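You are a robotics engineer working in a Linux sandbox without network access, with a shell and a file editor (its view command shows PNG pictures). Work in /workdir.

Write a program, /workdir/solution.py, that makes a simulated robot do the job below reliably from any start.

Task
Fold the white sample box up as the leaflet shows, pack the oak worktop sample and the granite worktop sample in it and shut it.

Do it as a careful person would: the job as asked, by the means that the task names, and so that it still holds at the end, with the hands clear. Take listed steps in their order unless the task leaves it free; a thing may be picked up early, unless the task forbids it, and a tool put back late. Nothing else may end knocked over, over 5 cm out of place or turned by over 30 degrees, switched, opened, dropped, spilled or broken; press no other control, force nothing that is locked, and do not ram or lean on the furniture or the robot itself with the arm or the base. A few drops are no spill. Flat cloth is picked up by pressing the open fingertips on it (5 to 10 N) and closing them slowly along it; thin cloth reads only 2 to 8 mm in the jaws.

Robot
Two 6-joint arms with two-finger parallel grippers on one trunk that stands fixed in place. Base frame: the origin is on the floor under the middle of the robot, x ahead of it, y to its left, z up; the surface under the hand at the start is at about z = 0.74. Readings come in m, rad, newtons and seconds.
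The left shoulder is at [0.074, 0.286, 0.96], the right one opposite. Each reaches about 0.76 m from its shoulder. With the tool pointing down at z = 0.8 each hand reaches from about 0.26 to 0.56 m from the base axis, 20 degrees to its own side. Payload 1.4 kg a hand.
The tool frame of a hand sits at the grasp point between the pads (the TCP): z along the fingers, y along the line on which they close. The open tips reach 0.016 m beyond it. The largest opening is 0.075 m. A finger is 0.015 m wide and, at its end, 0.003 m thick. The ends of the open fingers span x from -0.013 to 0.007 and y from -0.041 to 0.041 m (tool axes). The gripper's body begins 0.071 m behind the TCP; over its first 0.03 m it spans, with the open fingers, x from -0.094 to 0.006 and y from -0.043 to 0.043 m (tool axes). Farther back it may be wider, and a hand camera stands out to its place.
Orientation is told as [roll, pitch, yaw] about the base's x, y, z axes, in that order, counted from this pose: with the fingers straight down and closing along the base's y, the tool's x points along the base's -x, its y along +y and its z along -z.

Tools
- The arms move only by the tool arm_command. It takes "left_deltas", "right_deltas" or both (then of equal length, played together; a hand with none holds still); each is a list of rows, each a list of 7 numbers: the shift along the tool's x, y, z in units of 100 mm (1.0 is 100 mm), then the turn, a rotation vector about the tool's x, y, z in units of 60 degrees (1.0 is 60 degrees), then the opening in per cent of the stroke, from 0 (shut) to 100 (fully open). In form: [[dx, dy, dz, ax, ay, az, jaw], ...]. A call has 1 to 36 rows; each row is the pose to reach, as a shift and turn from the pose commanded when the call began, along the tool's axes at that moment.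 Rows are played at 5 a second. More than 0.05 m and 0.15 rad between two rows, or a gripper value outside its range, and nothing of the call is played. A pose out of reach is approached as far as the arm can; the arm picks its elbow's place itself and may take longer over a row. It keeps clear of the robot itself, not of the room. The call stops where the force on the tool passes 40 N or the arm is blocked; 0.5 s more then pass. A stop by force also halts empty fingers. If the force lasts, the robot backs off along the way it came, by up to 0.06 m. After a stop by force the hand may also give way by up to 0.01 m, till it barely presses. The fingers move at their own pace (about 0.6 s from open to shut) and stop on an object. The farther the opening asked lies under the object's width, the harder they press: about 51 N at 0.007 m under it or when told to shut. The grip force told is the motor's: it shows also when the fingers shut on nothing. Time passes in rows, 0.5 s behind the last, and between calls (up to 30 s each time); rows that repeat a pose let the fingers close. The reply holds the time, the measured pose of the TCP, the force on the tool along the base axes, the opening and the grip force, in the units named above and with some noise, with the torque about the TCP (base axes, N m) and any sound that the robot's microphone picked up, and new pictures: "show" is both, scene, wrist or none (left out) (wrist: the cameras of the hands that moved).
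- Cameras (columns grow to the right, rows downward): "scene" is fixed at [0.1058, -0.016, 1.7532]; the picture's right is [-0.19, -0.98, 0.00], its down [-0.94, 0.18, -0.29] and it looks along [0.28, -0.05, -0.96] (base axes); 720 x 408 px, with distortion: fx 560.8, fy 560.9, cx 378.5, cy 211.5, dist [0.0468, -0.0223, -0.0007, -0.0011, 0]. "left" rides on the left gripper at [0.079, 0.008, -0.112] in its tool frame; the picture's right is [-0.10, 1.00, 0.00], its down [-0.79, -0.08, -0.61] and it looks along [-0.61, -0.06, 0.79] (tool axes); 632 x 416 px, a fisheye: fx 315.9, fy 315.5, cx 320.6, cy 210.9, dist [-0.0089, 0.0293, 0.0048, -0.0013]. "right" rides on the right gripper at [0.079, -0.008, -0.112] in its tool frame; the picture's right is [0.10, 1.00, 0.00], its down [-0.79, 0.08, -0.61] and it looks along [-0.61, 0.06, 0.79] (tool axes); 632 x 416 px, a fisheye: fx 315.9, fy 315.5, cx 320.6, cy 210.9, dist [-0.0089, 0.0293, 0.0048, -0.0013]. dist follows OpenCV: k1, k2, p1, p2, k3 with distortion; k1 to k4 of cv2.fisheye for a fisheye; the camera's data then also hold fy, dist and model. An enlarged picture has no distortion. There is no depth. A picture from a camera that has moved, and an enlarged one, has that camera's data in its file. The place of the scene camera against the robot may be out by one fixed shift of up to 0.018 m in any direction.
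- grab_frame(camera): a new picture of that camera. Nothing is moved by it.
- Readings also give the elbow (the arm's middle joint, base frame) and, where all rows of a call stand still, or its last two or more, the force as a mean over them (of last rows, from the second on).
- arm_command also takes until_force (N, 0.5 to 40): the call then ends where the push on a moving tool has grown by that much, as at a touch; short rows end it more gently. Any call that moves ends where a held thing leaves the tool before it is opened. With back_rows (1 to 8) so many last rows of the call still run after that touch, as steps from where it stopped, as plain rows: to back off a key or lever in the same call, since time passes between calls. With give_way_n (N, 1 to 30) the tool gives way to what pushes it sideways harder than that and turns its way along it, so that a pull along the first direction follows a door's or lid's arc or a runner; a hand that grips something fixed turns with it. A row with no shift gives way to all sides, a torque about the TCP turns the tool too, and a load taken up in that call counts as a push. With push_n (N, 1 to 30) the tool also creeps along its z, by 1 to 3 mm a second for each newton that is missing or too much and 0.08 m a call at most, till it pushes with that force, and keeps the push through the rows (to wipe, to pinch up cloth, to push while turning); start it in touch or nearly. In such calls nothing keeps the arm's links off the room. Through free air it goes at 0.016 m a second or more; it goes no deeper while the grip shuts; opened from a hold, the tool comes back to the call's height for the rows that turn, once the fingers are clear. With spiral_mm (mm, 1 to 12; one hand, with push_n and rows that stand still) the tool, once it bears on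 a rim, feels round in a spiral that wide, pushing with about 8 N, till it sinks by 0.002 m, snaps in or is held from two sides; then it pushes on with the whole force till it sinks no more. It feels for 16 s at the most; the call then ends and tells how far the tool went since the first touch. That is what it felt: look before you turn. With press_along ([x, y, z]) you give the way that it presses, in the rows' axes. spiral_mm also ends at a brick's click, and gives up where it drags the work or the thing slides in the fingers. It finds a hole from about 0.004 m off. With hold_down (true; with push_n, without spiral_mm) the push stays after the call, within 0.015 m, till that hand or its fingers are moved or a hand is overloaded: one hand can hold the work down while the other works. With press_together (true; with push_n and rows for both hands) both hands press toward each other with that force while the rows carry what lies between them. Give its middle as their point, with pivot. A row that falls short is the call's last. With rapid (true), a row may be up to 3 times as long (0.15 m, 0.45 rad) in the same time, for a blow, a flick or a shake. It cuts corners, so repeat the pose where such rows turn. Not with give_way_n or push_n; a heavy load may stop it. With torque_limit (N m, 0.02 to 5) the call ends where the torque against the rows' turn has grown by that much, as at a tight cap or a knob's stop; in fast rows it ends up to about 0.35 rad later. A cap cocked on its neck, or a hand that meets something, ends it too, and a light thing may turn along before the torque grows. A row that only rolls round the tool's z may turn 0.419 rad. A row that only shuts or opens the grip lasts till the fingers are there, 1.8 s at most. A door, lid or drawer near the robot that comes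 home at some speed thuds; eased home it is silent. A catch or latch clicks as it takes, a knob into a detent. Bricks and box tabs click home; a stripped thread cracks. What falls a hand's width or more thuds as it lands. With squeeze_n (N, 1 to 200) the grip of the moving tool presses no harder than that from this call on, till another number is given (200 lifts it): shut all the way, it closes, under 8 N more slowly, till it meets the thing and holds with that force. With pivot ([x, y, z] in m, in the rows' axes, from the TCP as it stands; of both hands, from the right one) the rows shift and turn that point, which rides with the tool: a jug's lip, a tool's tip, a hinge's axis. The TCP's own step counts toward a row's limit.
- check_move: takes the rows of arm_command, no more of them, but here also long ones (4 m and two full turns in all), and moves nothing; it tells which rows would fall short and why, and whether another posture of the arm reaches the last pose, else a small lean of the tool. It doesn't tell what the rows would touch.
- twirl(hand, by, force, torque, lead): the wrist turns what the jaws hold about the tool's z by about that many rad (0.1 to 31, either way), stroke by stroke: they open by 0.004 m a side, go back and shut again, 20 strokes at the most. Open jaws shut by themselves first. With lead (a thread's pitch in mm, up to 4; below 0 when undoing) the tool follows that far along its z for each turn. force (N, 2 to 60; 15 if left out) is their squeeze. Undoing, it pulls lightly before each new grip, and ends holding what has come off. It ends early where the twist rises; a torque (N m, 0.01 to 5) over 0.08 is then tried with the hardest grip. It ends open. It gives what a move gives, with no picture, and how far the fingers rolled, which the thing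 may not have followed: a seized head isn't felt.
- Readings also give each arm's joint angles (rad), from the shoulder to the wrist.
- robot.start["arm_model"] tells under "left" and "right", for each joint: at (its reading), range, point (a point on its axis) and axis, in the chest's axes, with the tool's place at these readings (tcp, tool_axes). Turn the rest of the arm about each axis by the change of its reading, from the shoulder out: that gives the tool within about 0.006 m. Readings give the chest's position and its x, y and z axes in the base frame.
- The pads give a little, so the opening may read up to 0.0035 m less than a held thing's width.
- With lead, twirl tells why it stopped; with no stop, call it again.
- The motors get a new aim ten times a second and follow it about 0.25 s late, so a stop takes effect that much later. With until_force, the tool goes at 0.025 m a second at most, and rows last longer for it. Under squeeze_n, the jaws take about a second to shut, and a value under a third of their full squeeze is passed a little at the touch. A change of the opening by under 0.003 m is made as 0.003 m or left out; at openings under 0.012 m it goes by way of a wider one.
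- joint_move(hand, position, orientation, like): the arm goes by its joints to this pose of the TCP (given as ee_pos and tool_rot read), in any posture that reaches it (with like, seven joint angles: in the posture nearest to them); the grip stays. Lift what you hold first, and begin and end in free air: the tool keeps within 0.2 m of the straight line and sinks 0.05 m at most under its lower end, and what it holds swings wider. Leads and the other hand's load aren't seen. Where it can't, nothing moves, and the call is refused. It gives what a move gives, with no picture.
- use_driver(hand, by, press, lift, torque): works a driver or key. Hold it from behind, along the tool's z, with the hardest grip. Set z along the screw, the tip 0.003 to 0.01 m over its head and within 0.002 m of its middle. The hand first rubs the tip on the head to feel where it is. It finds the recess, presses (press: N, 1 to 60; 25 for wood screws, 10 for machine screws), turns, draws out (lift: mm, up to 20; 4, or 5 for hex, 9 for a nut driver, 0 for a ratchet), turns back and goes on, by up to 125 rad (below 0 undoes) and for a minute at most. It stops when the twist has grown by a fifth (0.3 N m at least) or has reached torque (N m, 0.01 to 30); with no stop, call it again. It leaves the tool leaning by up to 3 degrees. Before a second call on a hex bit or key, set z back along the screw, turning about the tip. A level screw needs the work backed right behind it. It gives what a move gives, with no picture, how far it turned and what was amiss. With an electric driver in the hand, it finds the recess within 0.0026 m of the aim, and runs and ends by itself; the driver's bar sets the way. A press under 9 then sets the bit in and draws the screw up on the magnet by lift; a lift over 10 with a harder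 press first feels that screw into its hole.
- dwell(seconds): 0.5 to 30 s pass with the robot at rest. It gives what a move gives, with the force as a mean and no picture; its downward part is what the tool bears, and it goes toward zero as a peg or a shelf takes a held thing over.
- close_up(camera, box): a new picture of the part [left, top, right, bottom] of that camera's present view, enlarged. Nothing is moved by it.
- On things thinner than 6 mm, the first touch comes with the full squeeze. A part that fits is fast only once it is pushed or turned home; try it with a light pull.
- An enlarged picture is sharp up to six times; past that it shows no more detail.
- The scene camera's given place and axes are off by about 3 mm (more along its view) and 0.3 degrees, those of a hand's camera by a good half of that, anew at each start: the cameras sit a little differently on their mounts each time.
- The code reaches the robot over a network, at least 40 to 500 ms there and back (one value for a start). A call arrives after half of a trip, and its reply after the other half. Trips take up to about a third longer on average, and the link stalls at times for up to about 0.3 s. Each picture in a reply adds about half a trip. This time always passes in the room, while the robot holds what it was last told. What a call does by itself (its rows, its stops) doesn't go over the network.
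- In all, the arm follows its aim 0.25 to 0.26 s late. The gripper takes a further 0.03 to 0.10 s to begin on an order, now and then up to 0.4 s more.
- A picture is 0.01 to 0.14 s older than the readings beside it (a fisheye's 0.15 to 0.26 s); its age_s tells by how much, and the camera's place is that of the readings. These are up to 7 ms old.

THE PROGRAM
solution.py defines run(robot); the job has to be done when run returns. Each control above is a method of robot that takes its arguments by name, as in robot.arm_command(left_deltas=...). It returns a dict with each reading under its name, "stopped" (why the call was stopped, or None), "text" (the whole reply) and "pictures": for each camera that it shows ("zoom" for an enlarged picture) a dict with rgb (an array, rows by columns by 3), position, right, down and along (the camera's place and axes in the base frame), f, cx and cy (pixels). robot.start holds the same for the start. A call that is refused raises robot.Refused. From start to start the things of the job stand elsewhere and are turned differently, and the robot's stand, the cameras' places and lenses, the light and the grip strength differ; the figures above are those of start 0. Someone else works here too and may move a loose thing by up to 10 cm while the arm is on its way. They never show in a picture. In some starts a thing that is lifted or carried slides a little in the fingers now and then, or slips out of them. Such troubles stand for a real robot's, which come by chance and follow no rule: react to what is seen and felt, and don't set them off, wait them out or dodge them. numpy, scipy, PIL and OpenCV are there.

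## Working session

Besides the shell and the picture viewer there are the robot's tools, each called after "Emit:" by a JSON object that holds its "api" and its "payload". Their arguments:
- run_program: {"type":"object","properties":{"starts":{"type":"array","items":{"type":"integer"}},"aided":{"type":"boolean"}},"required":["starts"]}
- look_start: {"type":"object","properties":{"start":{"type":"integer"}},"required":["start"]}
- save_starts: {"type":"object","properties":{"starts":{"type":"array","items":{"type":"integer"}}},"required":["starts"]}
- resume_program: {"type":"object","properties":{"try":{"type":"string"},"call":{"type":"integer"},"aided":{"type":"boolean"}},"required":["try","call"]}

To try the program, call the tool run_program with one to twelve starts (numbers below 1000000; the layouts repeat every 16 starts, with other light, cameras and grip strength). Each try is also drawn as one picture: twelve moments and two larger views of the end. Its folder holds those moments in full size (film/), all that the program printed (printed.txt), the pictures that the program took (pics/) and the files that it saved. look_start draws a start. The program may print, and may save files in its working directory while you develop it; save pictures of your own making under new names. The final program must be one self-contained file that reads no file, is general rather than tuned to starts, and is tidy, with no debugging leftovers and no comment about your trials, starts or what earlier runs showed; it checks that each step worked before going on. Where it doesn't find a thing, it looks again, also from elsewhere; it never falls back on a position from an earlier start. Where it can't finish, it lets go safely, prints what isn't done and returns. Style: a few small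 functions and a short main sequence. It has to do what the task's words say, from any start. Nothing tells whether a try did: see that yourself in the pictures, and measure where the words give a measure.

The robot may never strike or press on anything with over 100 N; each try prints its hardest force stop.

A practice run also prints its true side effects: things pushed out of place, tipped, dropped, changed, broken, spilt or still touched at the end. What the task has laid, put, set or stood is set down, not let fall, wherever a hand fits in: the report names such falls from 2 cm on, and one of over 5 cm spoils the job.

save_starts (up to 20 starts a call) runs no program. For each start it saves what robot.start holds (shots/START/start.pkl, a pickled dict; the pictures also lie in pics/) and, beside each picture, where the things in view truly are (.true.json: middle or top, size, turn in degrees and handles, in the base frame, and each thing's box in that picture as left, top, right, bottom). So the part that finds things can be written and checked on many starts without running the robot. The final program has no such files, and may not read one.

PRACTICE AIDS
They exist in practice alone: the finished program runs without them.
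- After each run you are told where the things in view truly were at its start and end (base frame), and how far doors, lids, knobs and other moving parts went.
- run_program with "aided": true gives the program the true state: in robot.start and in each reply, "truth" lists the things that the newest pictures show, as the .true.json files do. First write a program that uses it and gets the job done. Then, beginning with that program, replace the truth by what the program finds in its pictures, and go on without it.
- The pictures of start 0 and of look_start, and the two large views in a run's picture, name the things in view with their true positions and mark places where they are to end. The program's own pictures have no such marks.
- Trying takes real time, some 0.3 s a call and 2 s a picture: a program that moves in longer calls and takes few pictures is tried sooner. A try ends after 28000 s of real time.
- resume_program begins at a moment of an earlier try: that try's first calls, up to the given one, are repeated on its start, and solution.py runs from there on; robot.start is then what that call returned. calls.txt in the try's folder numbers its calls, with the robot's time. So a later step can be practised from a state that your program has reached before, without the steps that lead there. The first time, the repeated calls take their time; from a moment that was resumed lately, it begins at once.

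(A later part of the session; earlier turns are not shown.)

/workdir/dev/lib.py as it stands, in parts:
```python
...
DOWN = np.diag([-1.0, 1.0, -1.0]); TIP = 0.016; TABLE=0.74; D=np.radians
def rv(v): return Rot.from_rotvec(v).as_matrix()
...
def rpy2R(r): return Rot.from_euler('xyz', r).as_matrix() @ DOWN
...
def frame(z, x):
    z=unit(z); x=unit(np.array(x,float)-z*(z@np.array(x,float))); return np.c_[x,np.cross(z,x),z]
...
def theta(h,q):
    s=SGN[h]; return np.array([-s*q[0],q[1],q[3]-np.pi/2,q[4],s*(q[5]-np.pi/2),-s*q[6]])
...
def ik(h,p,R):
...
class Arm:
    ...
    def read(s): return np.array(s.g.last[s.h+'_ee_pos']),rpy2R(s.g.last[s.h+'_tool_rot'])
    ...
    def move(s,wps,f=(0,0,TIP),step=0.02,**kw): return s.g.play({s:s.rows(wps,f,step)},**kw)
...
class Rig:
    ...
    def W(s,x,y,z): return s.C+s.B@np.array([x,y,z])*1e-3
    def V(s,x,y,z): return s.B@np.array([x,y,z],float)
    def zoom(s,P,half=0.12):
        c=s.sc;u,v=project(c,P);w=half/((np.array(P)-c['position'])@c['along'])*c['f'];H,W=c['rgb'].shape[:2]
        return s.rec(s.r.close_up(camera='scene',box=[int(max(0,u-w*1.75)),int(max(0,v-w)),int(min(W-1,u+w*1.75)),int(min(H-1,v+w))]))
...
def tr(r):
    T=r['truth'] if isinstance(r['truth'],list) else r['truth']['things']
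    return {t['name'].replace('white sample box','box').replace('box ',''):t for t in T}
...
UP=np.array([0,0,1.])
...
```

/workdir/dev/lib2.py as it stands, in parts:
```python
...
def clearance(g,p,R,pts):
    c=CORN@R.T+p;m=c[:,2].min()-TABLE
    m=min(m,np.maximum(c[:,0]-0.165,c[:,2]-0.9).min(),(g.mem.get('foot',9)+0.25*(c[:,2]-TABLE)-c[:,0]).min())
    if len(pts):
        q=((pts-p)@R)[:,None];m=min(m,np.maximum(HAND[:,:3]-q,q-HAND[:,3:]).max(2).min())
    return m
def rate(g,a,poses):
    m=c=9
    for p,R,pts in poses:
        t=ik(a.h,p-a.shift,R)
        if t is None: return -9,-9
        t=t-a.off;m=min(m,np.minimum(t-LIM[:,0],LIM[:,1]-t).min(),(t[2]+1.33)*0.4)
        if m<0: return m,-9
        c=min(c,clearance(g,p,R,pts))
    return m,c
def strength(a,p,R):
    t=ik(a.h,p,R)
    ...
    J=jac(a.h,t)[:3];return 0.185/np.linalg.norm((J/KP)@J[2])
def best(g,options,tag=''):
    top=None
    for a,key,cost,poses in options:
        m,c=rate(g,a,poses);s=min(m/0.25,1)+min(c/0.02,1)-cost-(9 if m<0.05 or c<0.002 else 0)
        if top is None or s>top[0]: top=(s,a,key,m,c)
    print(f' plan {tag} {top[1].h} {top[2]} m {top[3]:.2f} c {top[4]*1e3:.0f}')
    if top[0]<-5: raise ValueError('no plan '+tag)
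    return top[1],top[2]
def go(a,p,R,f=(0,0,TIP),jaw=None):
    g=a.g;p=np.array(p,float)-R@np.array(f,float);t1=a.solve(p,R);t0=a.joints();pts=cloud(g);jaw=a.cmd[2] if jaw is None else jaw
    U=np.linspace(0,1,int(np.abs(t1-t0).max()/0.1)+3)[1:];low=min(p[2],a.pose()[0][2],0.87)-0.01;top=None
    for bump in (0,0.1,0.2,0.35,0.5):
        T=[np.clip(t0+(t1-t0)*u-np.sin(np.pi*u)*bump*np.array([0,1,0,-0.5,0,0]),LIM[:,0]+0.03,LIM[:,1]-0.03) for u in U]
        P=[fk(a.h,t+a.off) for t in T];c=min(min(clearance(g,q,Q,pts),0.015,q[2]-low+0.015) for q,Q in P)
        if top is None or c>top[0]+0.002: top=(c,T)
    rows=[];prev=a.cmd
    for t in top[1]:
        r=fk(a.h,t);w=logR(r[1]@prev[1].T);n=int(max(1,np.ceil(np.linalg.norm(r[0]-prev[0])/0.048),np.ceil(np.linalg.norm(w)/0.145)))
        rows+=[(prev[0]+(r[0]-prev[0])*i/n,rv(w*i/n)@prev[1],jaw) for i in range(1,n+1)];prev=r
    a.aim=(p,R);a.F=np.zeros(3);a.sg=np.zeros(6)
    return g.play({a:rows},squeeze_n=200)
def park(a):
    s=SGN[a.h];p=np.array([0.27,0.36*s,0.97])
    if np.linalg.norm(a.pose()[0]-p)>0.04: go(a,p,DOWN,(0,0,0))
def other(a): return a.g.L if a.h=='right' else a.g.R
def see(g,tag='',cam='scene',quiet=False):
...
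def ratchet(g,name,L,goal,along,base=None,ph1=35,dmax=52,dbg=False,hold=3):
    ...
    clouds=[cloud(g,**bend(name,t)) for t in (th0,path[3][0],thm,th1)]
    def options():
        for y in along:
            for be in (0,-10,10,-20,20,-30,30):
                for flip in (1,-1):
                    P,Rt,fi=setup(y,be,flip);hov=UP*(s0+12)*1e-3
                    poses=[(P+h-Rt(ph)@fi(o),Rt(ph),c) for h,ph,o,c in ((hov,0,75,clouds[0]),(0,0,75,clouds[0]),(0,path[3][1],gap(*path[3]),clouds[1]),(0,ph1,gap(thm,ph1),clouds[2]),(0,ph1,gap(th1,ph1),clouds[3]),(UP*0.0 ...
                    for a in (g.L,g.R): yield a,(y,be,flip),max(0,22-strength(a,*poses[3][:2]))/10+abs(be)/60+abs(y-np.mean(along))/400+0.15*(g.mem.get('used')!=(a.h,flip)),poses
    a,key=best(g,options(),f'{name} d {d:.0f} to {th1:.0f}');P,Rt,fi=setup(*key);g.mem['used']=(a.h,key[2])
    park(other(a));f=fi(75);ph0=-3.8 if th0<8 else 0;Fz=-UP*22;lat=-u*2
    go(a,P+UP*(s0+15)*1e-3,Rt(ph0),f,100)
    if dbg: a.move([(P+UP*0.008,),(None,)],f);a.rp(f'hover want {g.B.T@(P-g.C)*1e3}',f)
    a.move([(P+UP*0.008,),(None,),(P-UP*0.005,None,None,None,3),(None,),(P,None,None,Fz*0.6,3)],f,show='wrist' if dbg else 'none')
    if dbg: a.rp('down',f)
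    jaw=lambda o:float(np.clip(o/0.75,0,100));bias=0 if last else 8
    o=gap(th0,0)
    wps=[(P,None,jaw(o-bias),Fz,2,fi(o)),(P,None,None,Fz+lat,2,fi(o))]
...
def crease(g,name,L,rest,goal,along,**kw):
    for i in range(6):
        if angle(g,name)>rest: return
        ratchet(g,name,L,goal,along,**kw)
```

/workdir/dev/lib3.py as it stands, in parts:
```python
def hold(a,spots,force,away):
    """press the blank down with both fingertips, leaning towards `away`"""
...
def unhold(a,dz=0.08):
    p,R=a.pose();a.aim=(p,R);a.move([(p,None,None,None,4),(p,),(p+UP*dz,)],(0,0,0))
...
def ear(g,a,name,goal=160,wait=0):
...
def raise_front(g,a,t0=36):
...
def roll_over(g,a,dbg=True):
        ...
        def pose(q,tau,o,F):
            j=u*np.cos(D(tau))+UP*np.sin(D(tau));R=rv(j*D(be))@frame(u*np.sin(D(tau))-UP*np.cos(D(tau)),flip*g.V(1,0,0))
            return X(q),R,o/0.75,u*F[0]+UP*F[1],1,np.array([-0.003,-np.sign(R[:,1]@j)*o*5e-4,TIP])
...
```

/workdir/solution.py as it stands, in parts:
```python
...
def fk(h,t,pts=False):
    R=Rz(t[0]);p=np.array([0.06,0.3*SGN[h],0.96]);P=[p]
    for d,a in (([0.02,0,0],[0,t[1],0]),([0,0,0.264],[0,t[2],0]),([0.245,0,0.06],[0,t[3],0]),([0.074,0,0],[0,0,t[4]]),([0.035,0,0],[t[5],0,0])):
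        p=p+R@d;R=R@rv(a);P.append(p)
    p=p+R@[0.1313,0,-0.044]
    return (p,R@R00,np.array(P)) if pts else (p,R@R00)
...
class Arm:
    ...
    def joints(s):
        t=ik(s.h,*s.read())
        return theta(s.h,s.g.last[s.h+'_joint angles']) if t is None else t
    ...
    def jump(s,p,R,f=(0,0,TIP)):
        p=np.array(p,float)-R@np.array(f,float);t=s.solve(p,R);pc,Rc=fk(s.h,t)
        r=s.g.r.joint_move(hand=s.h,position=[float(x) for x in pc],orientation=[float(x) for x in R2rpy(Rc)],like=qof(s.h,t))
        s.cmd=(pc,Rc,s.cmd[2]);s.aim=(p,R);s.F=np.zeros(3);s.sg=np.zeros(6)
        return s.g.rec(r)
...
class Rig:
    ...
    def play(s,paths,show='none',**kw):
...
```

```bash
cd /workdir/dev; cat lib3.py; cat g1.py; cat mk.sh
```

```text
def hold(a,spots,force,away):
    """press the blank down with both fingertips, leaning towards `away`"""
    g=a.g;pts=cloud(g);az=np.arctan2(away[1],away[0])
    def setup(i,turn,be,flip):
        w=Rz(az+D(turn))[:,0];R=frame(-UP*np.cos(D(be))-w*np.sin(D(be)),flip*w)
        return g.W(*spots[i]),R,np.array([-0.003+0.008*np.clip(-R[2,0]*8,-1,1),0,TIP])
    def options():
        for i in range(len(spots)):
            for turn in (0,-30,30,-60,60):
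                for be in (0,10,20):
                    for flip in (1,-1):
                        P,R,f=setup(i,turn,be,flip)
                        yield a,(i,turn,be,flip),abs(turn)/300+abs(be-15)/100+max(0,force*1.5-strength(a,P-R@f,R))/10+i*0.02,[(P+UP*h-R@f,R,pts) for h in (0,0.07)]
    _,key=best(g,options(),'hold');P,R,f=setup(*key);force=min(force,0.62*strength(a,P-R@f,R))
    go(a,P+UP*0.07,R,f,45)
    a.move([(P+UP*0.008,),(None,),(P-UP*0.005,None,None,None,3),(None,),(P,None,None,-UP*force,3)],f)
def unhold(a,dz=0.08):
    p,R=a.pose();a.aim=(p,R);a.move([(p,None,None,None,4),(p,),(p+UP*dz,)],(0,0,0))
def grip_pose(g,name,ang,spot,into,be,flip):
    R,p=panel(g,name,dict(g.mem['ang'],**ang));z=Rz(D(be))@np.r_[into,0.]
    return R@np.r_[spot,0]*1e-3+p,R@frame(z,flip*np.cross(z,UP))
def plan_grip(g,arms,name,path,spots,into,betas=(0,-15,15,-30,30),back=0.045,bias=lambda be,flip:0):
    clouds=[cloud(g,**k) for k in path]
    def options():
        for spot in spots:
            for be in betas:
                for flip in (1,-1):
                    P=[grip_pose(g,name,k,spot,into,be,flip)+(c,) for k,c in zip(path,clouds)]
                    P+=[(p-R[:,2]*back,R,c) for p,R,c in (P[0],P[-1])]
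                    for a in arms: yield a,(spot,be,flip),abs(be)/60+bias(be,flip),P
    a,(spot,be,flip)=best(g,options(),name)
    return a,lambda **ang:grip_pose(g,name,ang,spot,into,be,flip)
def take(a,p,R,jaw=40,back=0.045,squeeze=200):
    O=(0,0,0);hi=p-R[:,2]*back
    if R[2,2]>-0.8: go(a,hi+UP*0.04,R,O,jaw)
    else: go(a,hi,R,O,jaw)
    a.move([(hi,),(p,R,None,None,3),(None,),(None,None,0),(None,None,0,None,3)],O,squeeze_n=squeeze)
def ear(g,a,name,goal=160,wait=0):
    side,dist,u,_=PANELS[name];s=-1 if name[0]=='l' else 1;th0=g.mem['ang'].get(name,0);rest=0.6*(goal-15)
    path=[{name:t,side:89} for t in (*np.linspace(th0,goal,6),rest)]
    _,G0=plan_grip(g,[a],name,path,[(s*130,u[1]*(dist+44))],(-s,0),bias=lambda be,flip:0.3*(flip*s*u[1]>0));G=lambda t:G0(**{name:t,side:89})
    take(a,*G(th0),jaw=50,squeeze=20);O=(0,0,0)
    a.move([G(t)+(None,-UP*1.5) for t in np.linspace(th0,goal,12)[1:]]+[(None,None,None,-UP*1.5,4)],O)
    p,R=G(rest)
    a.move([G(t) for t in np.linspace(goal,rest,5)[1:]]+[(None,None,36),(None,None,36,None,2),(p-R[:,2]*0.05,)],O)
    see(g,'free')
def drag(a,spots,shift):
    g=a.g;hold(a,spots,6,g.V(0,SGN[a.h],0));p,R=a.aim;d=np.r_[shift,0.];F=-UP*6+unit(d)*2.8
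    a.move([(p,R,None,F,2),(p+d,R,None,F,4),(None,None,None,F,2)],(0,0,0));unhold(a);see(g,'dragged')
def raise_front(g,a,t0=36):
    O=(0,0,0);u=g.V(0,1,0)
    key=lambda f:dict(front=f,**bend('top',t0))
    _,G=plan_grip(g,[a],'inner',[key(f) for f in (0,30,60,90)],[(0,-177)],(0,1),betas=(0,-12,12,-25,25))
    p,R=G(**key(0));sy=np.sign(R[2,1]);low=lambda o:np.array([-0.003,-sy*(o*5e-4+0.002),TIP])
    Rp,pp=panel(g,'inner');E=Rp@[0,-0.181,0]+pp;E[2]=TABLE
    go(a,E-u*0.012+UP*0.04,R,low(32),32/0.75)
    a.move([(E-u*0.012+UP*0.006,),(None,),(E-u*0.012-UP*0.002,None,None,None,2),(E+u*0.017-UP*0.002,None,None,u*0.7,5),(None,None,None,u*0.7,2)],low(32));a.rp('under',low(32))
    a.move([(p,R,0,None,4,O),(None,None,0,None,2,O)],low(32));a.rp('got',O)
    if g.last[a.h+'_opening']<0.001: raise ValueError('missed')
    Rp,pp=panel(g,'front',key(0));f=R.T@(Rp@[0,-0.1255,0]+pp-p)
    def wp(th,F):
        p,R=G(**key(th));return p+R@f,R,None,g.V(0,np.sin(D(th)),np.cos(D(th))-0.15)*F
    a.move([wp(th,0.8+th/18) for th in np.linspace(0,90,10)[1:]]+[wp(90,6)+(3,)],f);a.rp('up',f);see(g,'held',quiet=True)
    p,R=G(front=45,**bend('top',18));P=p+R@f
    a.move([wp(th,(th-46)/8) for th in np.linspace(90,54,5)[1:]]+[(P,R,0),(None,None,65),(None,None,65,None,3),(P-R[:,2]*0.06,)],f)
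    see(g,'free')
def roll_over(g,a,dbg=True):
    u=g.V(0,1,0);H=g.W(0,-76.5,1.4);X=lambda q:H+(u*q[0]+UP*q[1])*1e-3
    dr=lambda t:np.array([-np.cos(D(t)),np.sin(D(t))]);nr=lambda t:dr(t-90);r1,r2=33,29
    lower=lambda f:r1*dr(f)+1.5*nr(f)
    upper=lambda f,t:49*dr(f)+6.8*dr(f+t/2)+r2*dr(f+t)+1.5*nr(f+t)
    jx=lambda tau:np.array([np.cos(D(tau)),np.sin(D(tau))])
    def both(f,t,extra=0):
        c=upper(f,t)-lower(f);n2=0.35*D(0.2*t+6)/(r2+3)*1e3;n1=max(0,(0.42*D(0.4*f+6)*1e3-n2*(r2+3+49*np.cos(D(t))))/r1)+extra
        return lower(f),np.degrees(np.arctan2(c[1],c[0])),np.linalg.norm(c),-n1*nr(f)-n2*nr(f+t)
    f0,t0=g.mem['ang']['front'],angle(g,'top');q,tau,o,F=both(66,72)
    path=[(upper(f0,t0)-o*jx(tau)-[22,0],tau,o,F*0)]
    path+=[(upper(f0+(66-f0)*k,t0+(72-t0)*k)-o*jx(tau),tau,o,F*k) for k in (0,0.25,0.5,0.75,1)]
    path+=[both(66+24*k,72+18*k,2*k) for k in (0.25,0.5,0.75,1)]
    path+=[(np.array([-1.5,z]),tau,o,np.array([8,-fz])) for z,tau,o,fz in ((33,20,37,6),(30,10,31,9),(24,3,28,12),(16,0,27,14),(8,0,26,14))]
    def setup(be,flip):
        def pose(q,tau,o,F):
            j=u*np.cos(D(tau))+UP*np.sin(D(tau));R=rv(j*D(be))@frame(u*np.sin(D(tau))-UP*np.cos(D(tau)),flip*g.V(1,0,0))
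            return X(q),R,o/0.75,u*F[0]+UP*F[1],1,np.array([-0.003,-np.sign(R[:,1]@j)*o*5e-4,TIP])
        return [pose(*k) for k in path]
    pts=cloud(g,front=90,top=90,inner=90)
    _,key=best(g,((a,(be,flip),abs(be)/60,[(w[0]-w[1]@w[5],w[1],pts) for w in setup(be,flip)]) for be in (0,-12,12,-25,25) for flip in (1,-1)),'fork')
    W=setup(*key);print(' fork tilt %.0f o %.0f'%(tau,o))
    go(a,W[0][0]+UP*0.05-u*0.01,W[0][1],W[0][5],W[0][2]);a.move(W[:1],W[0][5])
    for i,j in ((1,6),(6,10),(10,12),(12,15)):
        a.move(W[i:j]+[W[j-1]],W[i-1][5])
        if dbg: a.rp(f'want {g.B.T@(W[j-1][0]-g.C)*1e3}',W[j-1][5]);see(g,quiet=True)
    P,R,_,F,_,f=W[-1];f0=f*[1,0.35,1]
    r=a.move([(P,R,0,u*6,4,f0),(P,R,0,u*4,3,f0)],f);a.rp('shut',f0);print([l for l in r['text'].split('\n') if 'sound' in l.lower() or 'click' in l]);see(g,quiet=True)
    p,R=a.pose();a.aim=(p,R)
    a.move([(p,R,0,None,3),(p,R,40),(p,R,40,None,2),(p+UP*0.06,)],(0,0,0));see(g,'free')
FROM=('042_start8',145)
def main(g,W,V,L,R):
    for i in range(2):
        ratchet(g,'top',55,160,(-15,0,15),dbg=True)
cat lib.py lib2.py $( [ -f lib3.py ] && echo lib3.py ) $1 > ../solution.py; python3 -m py_compile ../solution.py
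```

View /workdir/start0/pics/000_scene.png

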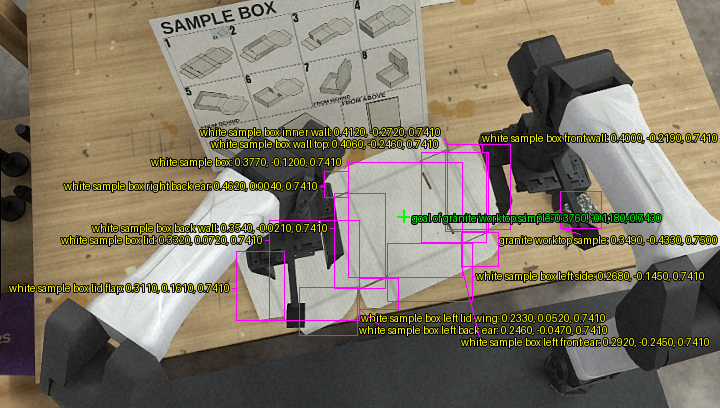

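```bash
cd /workdir; ls runs; ls runs/043_start8 runs/043_start8/pics; cat shots/8/pics/*scene*.true.json | head -c 5000
```

```text
002_start3
003_start8
004_start8
005_start10
006_start10
007_start8
008_start8
009_start8
010_start8
011_start8
012_start8
013_start8
014_start9
015_start9
016_start1
017_start1
018_start3
019_start1
019_start8
020_start1
021_start1
022_start1
023_start8
024_start8
025_start8
026_start8
027_start8
028_start8
029_start8
030_start8
031_start8
032_start8
033_start8
034_start8
035_start8
036_start8
037_start8
038_start8
039_start8
040_start8
041_start8
042_start8
043_start8
runs/043_start8:
calls.txt
film
film.png
log.pkl
pics
printed.txt
solution.py

runs/043_start8/pics:
190_right.json
190_right.png
191_right.json
191_right.png
194_scene.json
194_scene.png
197_right.json
197_right.png
198_right.json
198_right.png
200_scene.json
200_scene.png
{"time_s": 0.0, "things": [{"name": "white sample box", "centre": [0.435, -0.031, 0.741], "size": [0.173, 0.153, 0.003], "yaw": 4.0, "tilt": 0, "foot_top_z": [0.74, 0.743], "box": [349, 193, 411, 258]}, {"name": "oak worktop sample", "centre": [0.518, 0.355, 0.75], "size": [0.1, 0.052, 0.02], "yaw": 154.0, "tilt": 0, "foot_top_z": [0.74, 0.76]}, {"name": "white sample box inside", "top": [0.435, -0.03, 0.743], "size": [0.146, 0.116], "yaw": 4.0}, {"name": "granite worktop sample", "centre": [0.533, -0.407, 0.75], "size": [0.1, 0.052, 0.02], "yaw": 36.0, "tilt": 0, "foot_top_z": [0.74, 0.76], "box": [505, 172, 544, 213]}, {"name": "white sample box left lid wing", "centre": [0.321, 0.162, 0.741], "handles": [[0.305, 0.172, 0.741]], "moves": "turns", "axis": [-0.07, 1.0, 0.0], "pivot": [0.339, 0.16, 0.741], "now": 0.0, "shut_open": [90.0, 0.0], "box": [276, 257, 329, 275]}, {"name": "white sample box left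 front ear", "centre": [0.331, -0.141, 0.741], "handles": [[0.343, -0.163, 0.741]], "moves": "turns", "axis": [-1.0, -0.07, 0.0], "pivot": [0.328, -0.112, 0.741], "now": -0.0, "shut_open": [90.0, 0.0], "box": [410, 255, 435, 274]}, {"name": "white sample box lid", "centre": [0.421, 0.165, 0.741], "moves": "turns", "axis": [1.0, 0.07, 0.0], "pivot": [0.426, 0.094, 0.741], "now": 0.0, "shut_open": [90.0, 0.0], "box": [274, 197, 331, 260]}, {"name": "white sample box lid flap", "centre": [0.415, 0.257, 0.741], "handles": [[0.414, 0.27, 0.741]], "moves": "turns", "axis": [1.0, 0.07, 0.0], "pivot": [0.416, 0.237, 0.741], "now": 0.0, "shut_open": [90.0, 0.0], "box": [258, 211, 275, 258]}, {"name": "white sample box inner wall", "centre": [0.446, -0.188, 0.741], "handles": [[0.447, -0.204, 0.741]], "moves": "turns", "axis": [-1.0, -0.07, 0.0], "pivot": [0.444, -0.163, 0.741], "now": 0.0, "shut_open": [90.0, 0.0], "box": [428, 193, 452, 254]}, {"name": "white sample box wall top", "centre": [0.444, -0.16, 0.741], "moves": "turns", "axis": [-1.0, -0.07, 0.0], "pivot": [0.444, -0.157, 0.741], "now": -0.0, "shut_open": [90.0, 0.0], "box": [426, 193, 433, 254]}, {"name": "white sample box left back ear", "centre": [0.317, 0.061, 0.741], "handles": [[0.326, 0.083, 0.741]], "moves": "turns", "axis": [1.0, 0.07, 0.0], "pivot": [0.318, 0.034, 0.741], "now": 0.0, "shut_open": [90.0, 0.0], "box": [330, 259, 352, 277]}, {"name": "white sample box back wall", "centre": [0.428, 0.07, 0.741], "moves": "turns", "axis": [1.0, 0.07, 0.0], "pivot": [0.43, 0.045, 0.741], "now": -0.0, "shut_open": [90.0, 0.0], "box": [330, 196, 350, 259]}, {"name": "white sample box front wall", "centre": [0.442, -0.132, 0.741], "moves": "turns", "axis": [-1.0, -0.07, 0.0], "pivot": [0.44, -0.108, 0.741], "now": -0.0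, "shut_open": [90.0, 0.0], "box": [407, 192, 431, 256]}, {"name": "white sample box left side", "centre": [0.324, -0.039, 0.741], "moves": "turns", "axis": [-0.07, 1.0, 0.0], "pivot": [0.349, -0.037, 0.741], "now": 0.0, "shut_open": [90.0, 0.0], "box": [351, 255, 412, 277]}, {"name": "white sample box right lid wing", "centre": [0.521, 0.176, 0.741], "handles": [[0.535, 0.188, 0.741]], "moves": "turns", "axis": [0.07, -1.0, 0.0], "pivot": [0.503, 0.171, 0.741], "now": 0.0, "shut_open": [90.0, 0.0], "box": [301, 187, 328, 199]}, {"name": "white sample box right back ear", "centre": [0.539, 0.077, 0.741], "handles": [[0.533, 0.097, 0.741]], "moves": "turns", "axis": [1.0, 0.07, 0.0], "pivot": [0.541, 0.049, 0.741], "now": 0.0, "shut_open": [90.0, 0.0], "box": [329, 180, 350, 196]}]}
```

```bash
cd /workdir/dev; cat ../runs/043_start8/printed.txt; cat > t.py <<'E'
exec(open('lib.py').read())
log,sc=pickle.load(open('/workdir/runs/043_start8/log.pkl','rb'))
for n in range(146,len(log)+1):
    arms,C,B,last,mem=pickle.loads(log[n-1]);d=arms[1]
    tc=ik('right',*d['cmd'][:2]);tm=theta('right',last['right_joint angles']);t2=ik('right',np.array(last['right_ee_pos']),rpy2R(last['right_tool_rot']))
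    print(n,last['time_s'],'cmd',np.degrees(tc),'err',np.degrees(tm-tc),np.degrees(t2-tm),last['right_opening'],last['stopped'])
E
python3 t.py
```

```text
 plan top d 15 to 48 right (0, 10, 1) m 0.45 c 26
[148] hover want [  -0.  -110.5    3. ] R tip [   2.9 -104.9    9.7] F [ 0.9  0.5 -0.3] rot [-0.7 -1.3  4.2] o 74.6
[149] down R tip [   5.9 -107.5    0.1] F [-0.6  2.2 11.4] rot [-2.3 -1.7  4.1] o 74.2
[150] squeezed R tip [   4.8 -108.8   -1.3] F [-2.8 -1.6 22.1] rot [-2.7 -1.2  4.1] o 70.6
[152] free moved [1.9 3.  1. ] 0 rs=83 ls=84
 plan top d 15 to 46 right (0, 10, 1) m 0.44 c 26
[154] hover want [  -0.  -110.5    3. ] R tip [   3.4 -104.9    9.4] F [ 1.   1.4 -0.1] rot [-0.4 -1.3  4. ] o 75.0
[155] down R tip [   0.3 -108.1    0.5] F [-0.9  3.1 12.6] rot [-2.  -0.4  4.1] o 74.6
[156] squeezed R tip [  -1.1 -109.8   -1.5] F [-2.9 -2.5 22.2] rot [-2.8 -0.1  3.9] o 69.4
[158] free moved [6.9 5.1 2. ] -1 
146 314.1 cmd [ 23.4  53.6 -32.3  69.    2.7  15.3] err [ 1.8  1.6 -0.6 -0.6 -1.7 -2.3] [-0.   0.1 -0.2  0.1 -0.  -0. ] 0.0267 None
147 316.9 cmd [16.5 33.  20.5 26.   2.6 15.2] err [ 1.4  2.2 -2.  -0.1 -0.7 -3.5] [ 0.   0.1 -0.1  0.1  0.1 -0.1] 0.0746 None
148 318.0 cmd [16.2 33.9 21.7 23.7  2.9 15.6] err [ 1.5  1.3 -1.7 -0.3 -0.8 -3.6] [-0.   0.  -0.   0.1 -0.1  0.1] 0.0746 None
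149 320.5 cmd [16.2 38.4 22.9 23.7 -1.4 14.8] err [ 1.8 -1.6 -3.1 -1.6  1.8 -2.7] [-0.  -0.  -0.1  0.1  0.   0. ] 0.0742 None
150 322.0 cmd [17.4 41.4 23.6 23.3 -2.5 15.1] err [ 0.8 -4.2 -4.4 -0.3  2.5 -2.8] [-0.   0.  -0.1  0.   0.1  0. ] 0.0706 None
151 327.0 cmd [ 32.9  46.8  -9.2  64.1 -32.4  31.7] err [ 1.2  0.6  1.6 -3.8 -2.3 -2.8] [ 0.   0.   0.   0.1 -0.   0.1] 0.075 None
152 327.0 cmd [ 32.9  46.8  -9.2  64.1 -32.4  31.7] err [ 1.2  0.6  1.6 -3.8 -2.3 -2.8] [ 0.   0.   0.   0.1 -0.   0.1] 0.075 None
153 329.5 cmd [16.8 33.6 19.8 26.2  2.5 15.5] err [ 1.5  2.2 -1.9 -0.  -0.7 -2.8] [-0.   0.  -0.1  0.   0.  -0. ] 0.075 None
154 330.6 cmd [16.6 34.3 20.9 24.1  2.8 15.9] err [ 1.3  1.5 -1.8 -0.3 -0.6 -3.4] [-0.  -0.1  0.  -0.1  0.  -0.1] 0.075 None
155 333.1 cmd [16.6 38.8 22.1 24.1 -1.4 15.1] err [ 1.6 -1.7 -3.2 -0.4  2.4 -2.6] [-0.1 -0.  -0.1  0.1  0.  -0. ] 0.0746 None
156 334.6 cmd [17.8 41.9 22.8 23.7 -2.6 15.5] err [ 0.8 -4.4 -4.2  0.6  2.8 -2.6] [-0.   0.1  0.  -0.   0.   0. ] 0.0694 None
157 339.6 cmd [ 33.   47.5 -10.6  64.8 -32.3  31.9] err [ 1.3  0.6  1.5 -3.2 -1.9 -2.7] [ 0.1 -0.  -0.   0.1  0.   0.1] 0.0745 None
158 339.6 cmd [ 33.   47.5 -10.6  64.8 -32.3  31.9] err [ 1.3  0.6  1.5 -3.2 -1.9 -2.7] [ 0.1 -0.  -0.   0.1  0.   0.1] 0.0745 None
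```

```bash
cd /workdir/dev; python3 - <<'E'
s=open('lib2.py').read()
s=s.replace("""def rate(g,a,poses):
    m=c=9
""","""BALLS=np.array([[-5,25,0,20],[-5,-25,0,20],[-20,25,-40,30],[-20,-25,-40,30],[-44,0,-95,62],[-44,0,-140,55],[-44,0,-190,45],[79,0,-115,32],[30,0,-120,30]])*1e-3
def balls(h,t):
    p,R,P=fk(h,t,True)
    return np.vstack([np.c_[BALLS[:,:3]@R.T+p,BALLS[:,3]],np.c_[np.linspace(P[3],P[2],6),np.full(6,0.042)]])
def body(a):
    t=ik(a.h,*a.cmd[:2]);return np.vstack([balls(a.h,x) for x in (a.joints(),t) if x is not None])
def apart(A,B): return (np.linalg.norm(A[:,None,:3]-B[:,:3],axis=2)-A[:,None,3]-B[:,3]).min()
def rate(g,a,poses,busy=None):
    m=c=9
""")
s=s.replace("""        c=min(c,clearance(g,p,R,pts))
    return m,c""","""        c=min(c,clearance(g,p,R,pts))
        if busy is not None: c=min(c,apart(balls(a.h,t),busy)*0.6)
    return m,c""")
s=s.replace("""def best(g,options,tag=''):
    top=None
    for a,key,cost,poses in options:
        m,c=rate(g,a,poses);""","""def best(g,options,tag='',alone=False):
    top=None;busy={a.h:None if alone else body(other(a)) for a in (g.L,g.R)}
    for a,key,cost,poses in options:
        if top is not None and 2-cost<top[0]: continue
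        m,c=rate(g,a,poses,busy[a.h]);""")
s=s.replace("f'{name} d {d:.0f} to {th1:.0f}')","f'{name} d {d:.0f} to {th1:.0f}',True)")
s=s.replace("""    return g.play({a:rows},squeeze_n=200)
""","""    g.play({a:rows},squeeze_n=200)
    if np.abs(a.joints()-t1).max()>D(1.6): print(' resync',np.degrees(a.joints()-t1));a.jump(p,R,(0,0,0))
""")
open('lib2.py','w').write(s)
s=open('lib3.py').read()
s=s.replace("jaw=50,squeeze=20)","jaw=50)")
open('lib3.py','w').write(s)
E
cat ../runs/042_start8/solution.py | tail -14; cat ../runs/042_start8/printed.txt | tail -22
```

```text
    p,R=a.pose();a.aim=(p,R)
    a.move([(p,R,0,None,3),(p,R,40),(p,R,40,None,2),(p+UP*0.06,)],(0,0,0));see(g,'free')
FROM=('036_start8',113)
def main(g,W,V,L,R):
    drag(R,[(0,0,3)],(-0.048,0.005))
    crease(g,'rs',50,82,149,(-50,-25,0,25,50))
    go(R,W(0,-130,130),DOWN,jaw=40)
    hold(L,[(0,150,3),(-40,150,3)],22,V(0,1,0))
    ear(g,R,'lfe');ear(g,R,'rfe');unhold(L)
    for i in range(2):
        ratchet(g,'top',55,160,(-15,0,15))
    hold(L,[(0,215,3),(-30,215,3),(0,180,3)],22,V(0,1,0))
    raise_front(g,R);roll_over(g,R)
    park(R);g.zoom(W(0,-70,0),0.1)
STOPPED None ['right hand out of reach, approached as far as the arm can: row 28 (row 28: the arm would meet the other arm; short by 0.005 m and 0.087 rad)']
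STOPPED None ['right hand out of reach, approached as far as the arm can: row 1 (row 1: the arm would meet the other arm; short by 0.004 m and 0.105 rad)']
[138] free moved [0. 0. 2.] 0 lfe=124 back=-2 lid=2 ls=89
 plan rfe right ((130, -117.3), 0, -1) m 0.32 c 50
[144] free moved [-7.8  5.3  2. ] -3 back=-0 lid=0 rfe=76 rs=82 top=1 lfe=67
 plan top d 15 to 48 right (0, 10, 1) m 0.45 c 26
[150] free moved [7.9 6.1 1. ] -2 rs=83 ls=84
 plan top d 15 to 47 right (0, 10, 1) m 0.39 c 26
[154] free moved [7.7 5.4 1. ] -1 
 plan hold left (0, 0, 10, 1) m 0.58 c 60
 plan inner right ((0, -177), -25, -1) m 0.08 c 31
[158] under R tip [  23.  -172.8    0.8] F [ 0.5 -9.9  6.3] rot [-1.7 -4.2  1.8] o 32.1
[159] got R tip [   9.7 -164.8   24.4] F [-0.5 -0.  -1.9] rot [-1.3 -1.8  4. ] o 0.0
Traceback (most recent call last):
  File "solution.py", line 528, in main
    raise_front(g,R);roll_over(g,R)
    ~~~~~~~~~~~^^^^^
  File "solution.py", line 480, in raise_front
    if g.last[a.h+'_opening']<0.001: raise ValueError('missed')
                                     ^^^^^^^^^^^^^^^^^^^^^^^^^^
ValueError: missed
```

```bash
cd /workdir/dev; cat > g1.py <<'E'
FROM=('042_start8',130)
def main(g,W,V,L,R):
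    go(R,W(0,-130,130),DOWN,jaw=40)
    hold(L,[(0,190,3),(-30,190,3),(0,215,3)],22,V(0,1,0))
    ear(g,R,'lfe');ear(g,R,'rfe');unhold(L)
    crease(g,'top',55,30,160,(-15,0,15))
    hold(L,[(0,215,3),(-30,215,3),(0,180,3)],22,V(0,1,0))
    raise_front(g,R);roll_over(g,R)
    park(R);g.zoom(W(0,-70,0),0.1)
E
sh mk.sh g1.py
```

```text
(no output)
```

Emit:
{"api": "resume_program", "payload": {"try": "042_start8", "call": 130, "aided": true}}

```text
start 8: the program ran to its end; ended at 391 s after 43 calls; force stops 0; side effects: sample box lid is still touched; picture: runs/044_start8/film.png
truly, at the start (base frame, m): white sample box middle [0.435, -0.031, 0.741], turned 4.0 degrees; oak worktop sample middle [0.518, 0.355, 0.75], turned 154.0 degrees; white sample box inside top [0.435, -0.03, 0.743], turned 4.0 degrees; granite worktop sample middle [0.533, -0.407, 0.75], turned 36.0 degrees; white sample box left lid wing middle [0.321, 0.162, 0.741], turned to 0.0 degrees (shut 90.0, open 0.0); white sample box left front ear middle [0.331, -0.141, 0.741], turned to -0.0 degrees (shut 90.0, open 0.0); white sample box lid middle [0.421, 0.165, 0.741], turned to 0.0 degrees (shut 90.0, open 0.0); white sample box lid flap middle [0.415, 0.257, 0.741], turned to 0.0 degrees (shut 90.0, open 0.0); white sample box inner wall middle [0.446, -0.188, 0.741], turned to 0.0 degrees (shut 90.0, open 0.0); white sample box wall top middle [0.444, -0.16, 0.741], turned to -0.0 degrees (shut 90.0, open 0.0); white sample box left back ear middle [0.317, 0.061, 0.741], turned to 0.0 degrees (shut 90.0, open 0.0); white sample box back wall middle [0.428, 0.07, 0.741], turned to -0.0 degrees (shut 90.0, open 0.0); white sample box front wall middle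 [0.442, -0.132, 0.741], turned to -0.0 degrees (shut 90.0, open 0.0); white sample box left side middle [0.324, -0.039, 0.741], turned to 0.0 degrees (shut 90.0, open 0.0); white sample box right lid wing middle [0.521, 0.176, 0.741], turned to 0.0 degrees (shut 90.0, open 0.0); white sample box right back ear middle [0.539, 0.077, 0.741], turned to 0.0 degrees (shut 90.0, open 0.0)
truly, at the end (base frame, m): white sample box middle [0.439, -0.027, 0.742], turned -6.0 degrees; oak worktop sample middle [0.518, 0.355, 0.75], turned 154.0 degrees; white sample box inside top [0.439, -0.025, 0.743], turned -6.0 degrees; granite worktop sample middle [0.533, -0.407, 0.75], turned 36.0 degrees; white sample box lid middle [0.461, 0.169, 0.741], turned to 0.0 degrees (shut 90.0, open 0.0); white sample box wall top middle [0.424, -0.155, 0.742], turned to 1.3 degrees (shut 90.0, open 0.0); white sample box lid flap middle [0.471, 0.26, 0.741], turned to 0.1 degrees (shut 90.0, open 0.0); white sample box inner wall middle [0.421, -0.182, 0.742], turned to 0.6 degrees (shut 90.0, open 0.0); white sample box front wall middle [0.428, -0.127, 0.742], turned to 0.0 degrees (shut 90.0, open 0.0); white sample box right front ear middle [0.49, -0.108, 0.769], turned to 85.8 degrees (shut 90.0, open 0.0); white sample box left front ear middle [0.371, -0.094, 0.769], turned to 86.6 degrees (shut 90.0, open 0.0); white sample box left lid wing middle [0.361, 0.184, 0.741], turned to 0.1 degrees (shut 90.0, open 0.0); white sample box right lid wing middle [0.561, 0.161, 0.742], turned to 0.1 degrees (shut 90.0, open 0.0); white sample box back wall middle [0.45, 0.074, 0.741], turned to -0.1 degrees (shut 90.0, open 0.0); white sample box left back ear middle [0.359, 0.084, 0.766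], turned to -6.5 degrees (shut 90.0, open 0.0); white sample box right back ear middle [0.541, 0.063, 0.766], turned to -5.1 degrees (shut 90.0, open 0.0)
truly, parts that move: white sample box left lid wing turns from 90 (shut) to 0 (open) degrees: 0 at the start, 0 to 0.1 on the way, 0.1 at the end; white sample box left front ear turns from 90 (shut) to 0 (open) degrees: -0 at the start, -6.5 to 159.5 on the way, 86.6 at the end; white sample box lid turns from 90 (shut) to 0 (open) degrees: 0 at the start, 0 to 1 on the way, 0 at the end; white sample box lid flap turns from 90 (shut) to 0 (open) degrees: 0 at the start, 0 to 0.1 on the way, 0.1 at the end; white sample box inner wall turns from 90 (shut) to 0 (open) degrees: 0 at the start, 0 to 0.7 on the way, 0.6 at the end; white sample box wall top turns from 90 (shut) to 0 (open) degrees: -0 at the start, -0 to 1.4 on the way, 1.3 at the end; white sample box left back ear turns from 90 (shut) to 0 (open) degrees: 0 at the start, -6.5 to 0 on the way, -6.5 at the end; white sample box back wall turns from 90 (shut) to 0 (open) degrees: -0 at the start, -1.4 to -0 on the way, -0.1 at the end
 plan hold left (0, 0, 10, 1) m 0.61 c 56
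 plan lfe right ((-130, -117.3), 0, -1) m 0.09 c 26
[139] free moved [0. 0. 2.] 0 lfe=87
 plan rfe right ((130, -117.3), 0, -1) m 0.32 c 29
[145] free moved [0. 0. 2.] 0 rfe=86
 plan top d 15 to 46 right (0, 10, 1) m 0.47 c 25
[151] free moved [8.1 2.7 1. ] -3 top=1
 plan top d 15 to 48 right (0, 10, 1) m 0.43 c 25
[155] free moved [7.9 3.1 2. ] -3 
 plan top d 15 to 48 right (0, 10, 1) m 0.37 c 26
[159] free moved [8.7 4.6 1. ] -3 
 plan top d 15 to 48 right (0, 10, 1) m 0.30 c 26
[163] free moved [3.  0.4 1. ] 0 
 plan top d 15 to 48 right (0, 10, 1) m 0.29 c 26
[167] free moved [3.  0.4 1. ] 0 
 plan top d 15 to 48 right (0, 10, 1) m 0.29 c 26
[171] free moved [ 2.1 -0.7  1. ] 1 
 plan hold left (0, 0, 10, 1) m 0.51 c 60
 plan inner right ((0, -177), -25, -1) m 0.01 c 26
Traceback (most recent call last):
  File "solution.py", line 465, in plan_grip
    a,(spot,be,flip)=best(g,options(),name)
                     ~~~~^^^^^^^^^^^^^^^^^^
  File "solution.py", line 357, in best
    if top[0]<-5: raise ValueError('no plan '+tag)
                  ^^^^^^^^^^^^^^^^^^^^^^^^^^^^^^^^
ValueError: no plan inner
```

```bash
cd /workdir/dev; cat > g1.py <<'E'
FROM=('044_start8',145)
def trial(g,a,be,flip,x,ph0,pr,sq,pics=False):
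    u=V_(0,-1,0);ax=np.cross(u,UP);d=14
    Rt=lambda ph:rv(ax*D(ph))@rv(u*D(be))@frame(-UP,flip*ax)
    sy=np.sign(Rt(0)[:,1]@u);fx=-0.003+0.008*np.clip(-Rt(0)[2,0]*8,-1,1)
    fi=lambda o:np.array([fx,-sy*(o*5e-4+0.001),TIP]);P=g.W(x,-125.5+d,3);f=fi(75);Fz=-UP*pr
    print('trial',be,flip,x,ph0,pr,sq)
    go(a,P+UP*0.02,Rt(ph0),f,100)
    a.move([(P+UP*0.008,),(None,),(P-UP*0.005,None,None,None,3),(None,),(P,None,None,Fz*0.6,3)],f)
    def rep(ph,r):
        T=tr(r);p,R=a.pose();o=g.last[a.h+'_opening']*1e3
        A,B=[g.B.T@(p+R@(fi(o)*[1,k,1])-g.C)*1e3 for k in(1,-1)]
        print(f' {ph} anchor {A} tip {B} o {o:.1f}',[round(T[k]['now'],1) for k in('front wall','wall top','inner wall') if k in T])
    rep(ph0,a.move([(P,None,60/0.75,Fz,2,fi(70)),(P,None,None,Fz-u*2,3,fi(70))],f,squeeze_n=sq,show='wrist'))
    for ph in (0,4,8):
        rep(ph,a.move([(P,Rt(ph),None,Fz-u*2,2)],fi(70),show='wrist'))
    a.move([(P,Rt(0),100,Fz*0.6,3,f),(P,None,100,None,2,f),(P+UP*0.03,None,None,None,2,f)],fi(70));see(g)
def main(g,W,V,L,R):
    global V_;V_=V
    unhold(L);park(L)
    trial(g,R,10,1,0,-3.8,16,12)
    trial(g,R,0,1,0,-3.8,16,12)
    trial(g,R,10,1,-48,-3.8,16,8)
    trial(g,R,0,-1,0,-3.8,16,8)
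E
sh mk.sh g1.py
```

```text
(no output)
```

Emit:
{"api": "resume_program", "payload": {"try": "044_start8", "call": 145, "aided": true}}

```text
start 8: the program ran to its end; ended at 355 s after 26 calls; force stops 0; side effects: none; picture: runs/045_start8/film.png
truly, at the start (base frame, m): white sample box middle [0.435, -0.031, 0.741], turned 4.0 degrees; oak worktop sample middle [0.518, 0.355, 0.75], turned 154.0 degrees; white sample box inside top [0.435, -0.03, 0.743], turned 4.0 degrees; granite worktop sample middle [0.533, -0.407, 0.75], turned 36.0 degrees; white sample box left lid wing middle [0.321, 0.162, 0.741], turned to 0.0 degrees (shut 90.0, open 0.0); white sample box left front ear middle [0.331, -0.141, 0.741], turned to -0.0 degrees (shut 90.0, open 0.0); white sample box lid middle [0.421, 0.165, 0.741], turned to 0.0 degrees (shut 90.0, open 0.0); white sample box lid flap middle [0.415, 0.257, 0.741], turned to 0.0 degrees (shut 90.0, open 0.0); white sample box inner wall middle [0.446, -0.188, 0.741], turned to 0.0 degrees (shut 90.0, open 0.0); white sample box wall top middle [0.444, -0.16, 0.741], turned to -0.0 degrees (shut 90.0, open 0.0); white sample box left back ear middle [0.317, 0.061, 0.741], turned to 0.0 degrees (shut 90.0, open 0.0); white sample box back wall middle [0.428, 0.07, 0.741], turned to -0.0 degrees (shut 90.0, open 0.0); white sample box front wall middle [0.442, -0.132, 0.741], turned to -0.0 degrees (shut 90.0, open 0.0); white sample box left side middle [0.324, -0.039, 0.741], turned to 0.0 degrees (shut 90.0, open 0.0); white sample box right lid wing middle [0.521, 0.176, 0.741], turned to 0.0 degrees (shut 90.0, open 0.0); white sample box right back ear middle [0.539, 0.077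, 0.741], turned to 0.0 degrees (shut 90.0, open 0.0)
truly, at the end (base frame, m): white sample box middle [0.406, -0.039, 0.742], turned 2.0 degrees; oak worktop sample middle [0.518, 0.355, 0.75], turned 154.0 degrees; white sample box inside top [0.406, -0.037, 0.743], turned 2.0 degrees; granite worktop sample middle [0.533, -0.407, 0.75], turned 36.0 degrees; white sample box inner wall middle [0.412, -0.195, 0.742], turned to 0.2 degrees (shut 90.0, open 0.0); white sample box wall top middle [0.411, -0.168, 0.742], turned to 0.9 degrees (shut 90.0, open 0.0); white sample box left front ear middle [0.349, -0.116, 0.769], turned to 86.9 degrees (shut 90.0, open 0.0); white sample box front wall middle [0.41, -0.14, 0.742], turned to -0.0 degrees (shut 90.0, open 0.0); white sample box right front ear middle [0.471, -0.119, 0.769], turned to 71.2 degrees (shut 90.0, open 0.0); white sample box left side middle [0.317, -0.042, 0.766], turned to 84.3 degrees (shut 90.0, open 0.0); white sample box right side middle [0.495, -0.035, 0.766], turned to 83.3 degrees (shut 90.0, open 0.0); white sample box left back ear middle [0.31, 0.058, 0.766], turned to -6.5 degrees (shut 90.0, open 0.0); white sample box back wall middle [0.402, 0.062, 0.742], turned to -0.0 degrees (shut 90.0, open 0.0); white sample box lid flap middle [0.394, 0.25, 0.742], turned to 0.1 degrees (shut 90.0, open 0.0); white sample box right back ear middle [0.493, 0.065, 0.766], turned to -5.1 degrees (shut 90.0, open 0.0); white sample box left lid wing middle [0.297, 0.158, 0.742], turned to 0.1 degrees (shut 90.0, open 0.0)
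truly, parts that move: white sample box left lid wing turns from 90 (shut) to 0 (open) degrees: 0 at the start, 0 to 0.1 on the way, 0.1 at the end; white sample box left front ear turns from 90 (shut) to 0 (open) degrees: -0 at the start, -6.5 to 159.5 on the way, 86.9 at the end; white sample box lid turns from 90 (shut) to 0 (open) degrees: 0 at the start, 0 to 1 on the way, 0 at the end; white sample box lid flap turns from 90 (shut) to 0 (open) degrees: 0 at the start, 0 to 0.1 on the way, 0.1 at the end; white sample box inner wall turns from 90 (shut) to 0 (open) degrees: 0 at the start, -0.1 to 6.9 on the way, 0.2 at the end; white sample box wall top turns from 90 (shut) to 0 (open) degrees: -0 at the start, -0 to 7.5 on the way, 0.9 at the end; white sample box left back ear turns from 90 (shut) to 0 (open) degrees: 0 at the start, -6.5 to 0 on the way, -6.5 at the end; white sample box back wall turns from 90 (shut) to 0 (open) degrees: -0 at the start, -1.4 to -0 on the way, -0 at the end
trial 10 1 0 -3.8 16 12
 -3.8 anchor [  -3.5 -120.3   -0.7] tip [  -3.  -183.3   -2.4] o 61.0 [-0.1, 0.3, -0.1]
 0 anchor [  -3.6 -120.    -0.7] tip [  -3.2 -182.9   -0.1] o 60.9 [-0.1, 1.6, 1.0]
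 4 anchor [  -3.7 -119.6   -0.2] tip [  -3.3 -182.2    5. ] o 60.8 [-0.1, 4.3, 3.7]
 8 anchor [  -3.5 -119.2   -0. ] tip [  -3.1 -180.9    9.6] o 60.5 [-0.1, 6.9, 6.1]
[155]  moved [-0.1 -2.   2. ] 0 rfe=71
trial 0 1 0 -3.8 16 12
 -3.8 anchor [  -2.  -118.7   -0.5] tip [  -1.9 -182.1   -2.5] o 61.5 [-0.1, 0.8, 0.4]
 0 anchor [  -1.6 -118.7   -0.5] tip [  -1.7 -182.    -0.1] o 61.3 [-0.1, 2.2, 1.6]
 4 anchor [  -1.8 -118.6    0. ] tip [  -1.8 -181.4    4.6] o 61.0 [-0.1, 4.6, 4.0]
 8 anchor [  -1.8 -118.1    0.1] tip [  -1.7 -180.4    9. ] o 60.9 [-0.1, 7.2, 6.3]
[163]  moved [-0. -1.  2.] 0 
trial 10 1 -48 -3.8 16 8
 -3.8 anchor [ -51.9 -119.7   -0.2] tip [ -51.7 -186.4   -1.9] o 64.7 [-0.1, 0.8, 0.3]
 0 anchor [ -51.9 -121.3   -0.4] tip [ -51.7 -185.6    1.1] o 62.3 [-0.1, 2.4, 2.2]
 4 anchor [ -51.8 -121.3   -0.1] tip [ -51.5 -185.     5.5] o 61.9 [-0.2, 4.7, 4.3]
 8 anchor [ -51.9 -120.8    0.2] tip [ -51.6 -183.6   10.5] o 61.6 [-0.1, 7.5, 6.9]
[171]  moved [0. 0. 2.] 0 
trial 0 -1 0 -3.8 16 8
                             ~~~~~~~^^^^^
  File "solution.py", line 116, in solve
    if t is None or (t-s.off<LIM[:,0]).any() or (t-s.off>LIM[:,1]).any(): raise ValueError(f'unreachable {s.h} {1e3*p} {None if t is None else np.degrees(t)}')
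                                                                          ^^^^^^^^^^^^^^^^^^^^^^^^^^^^^^^^^^^^^^^^^^^^^^^^^^^^^^^^^^^^^^^^^^^^^^^^^^^^^^^^^^^^^
ValueError: unreachable right [ 414.3 -189.8  776.4] [  17.3   28.1   29.9   31.     3.7 -164.7]
```

```bash
cd /workdir/dev; cat > g1.py <<'E'
FROM=('044_start8',145)
def trial(g,a,be,flip,x,ph0,pr,sq,tgt,wait,d=15):
    u=V_(0,-1,0);ax=np.cross(u,UP)
    Rt=lambda ph:rv(ax*D(ph))@rv(u*D(be))@frame(-UP,flip*ax)
    sy=np.sign(Rt(0)[:,1]@u);fx=-0.003+0.008*np.clip(-Rt(0)[2,0]*8,-1,1)
    fi=lambda o:np.array([fx,-sy*(o*5e-4+0.001),TIP]);P=g.W(x,-125.5+d,3);f=fi(75);Fz=-UP*pr
    print('trial',be,x,ph0,pr,sq,tgt,wait,end=' ')
    go(a,P+UP*0.07,Rt(ph0),f,100)
    a.move([(P+UP*0.008,),(None,),(P-UP*0.005,None,None,None,3),(None,),(P,None,None,Fz*0.6,3)],f)
    def rep(ph,r):
        T=tr(r);p,R=a.pose();o=g.last[a.h+'_opening']*1e3
        A,B=[g.B.T@(p+R@(fi(o)*[1,k,1])-g.C)*1e3 for k in(1,-1)]
        print(f' anchor {A} tip {B} o {o:.1f}',[round(T[k]['now'],1) for k in('wall top','inner wall') if k in T])
    rep(8,a.move([(P,None,tgt/0.75,Fz,2,fi(71)),(P,None,None,Fz-u*2,wait,fi(71)),(P,Rt(4),None,Fz-u*2),(P,Rt(8),None,Fz-u*2)],f,squeeze_n=sq,show='wrist'))
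    a.move([(P,Rt(0),100,Fz*0.6,3,f),(P,None,100,None,2,f),(P+UP*0.03,None,None,None,2,f)],fi(70));see(g)
def main(g,W,V,L,R):
    global V_;V_=V
    unhold(L);park(L)
    trial(g,R,10,1,0,-3.8,22,12,63.5,2)
    trial(g,R,10,1,0,-3.8,22,12,63.5,8)
    trial(g,R,10,1,0,-3.8,16,12,63.5,2)
    trial(g,R,10,1,0,-3.8,16,12,60,2)
    trial(g,R,10,1,0,-3.8,22,12,60,8)
    trial(g,R,10,1,0,-3.8,22,20,60,6)
    trial(g,R,10,1,0,-2.8,22,6,50,8)
    trial(g,R,10,1,0,-2.8,16,5,50,8)
    trial(g,R,10,1,0,-5,16,12,60,6)
E
sh mk.sh g1.py
```

```text
(no output)
```

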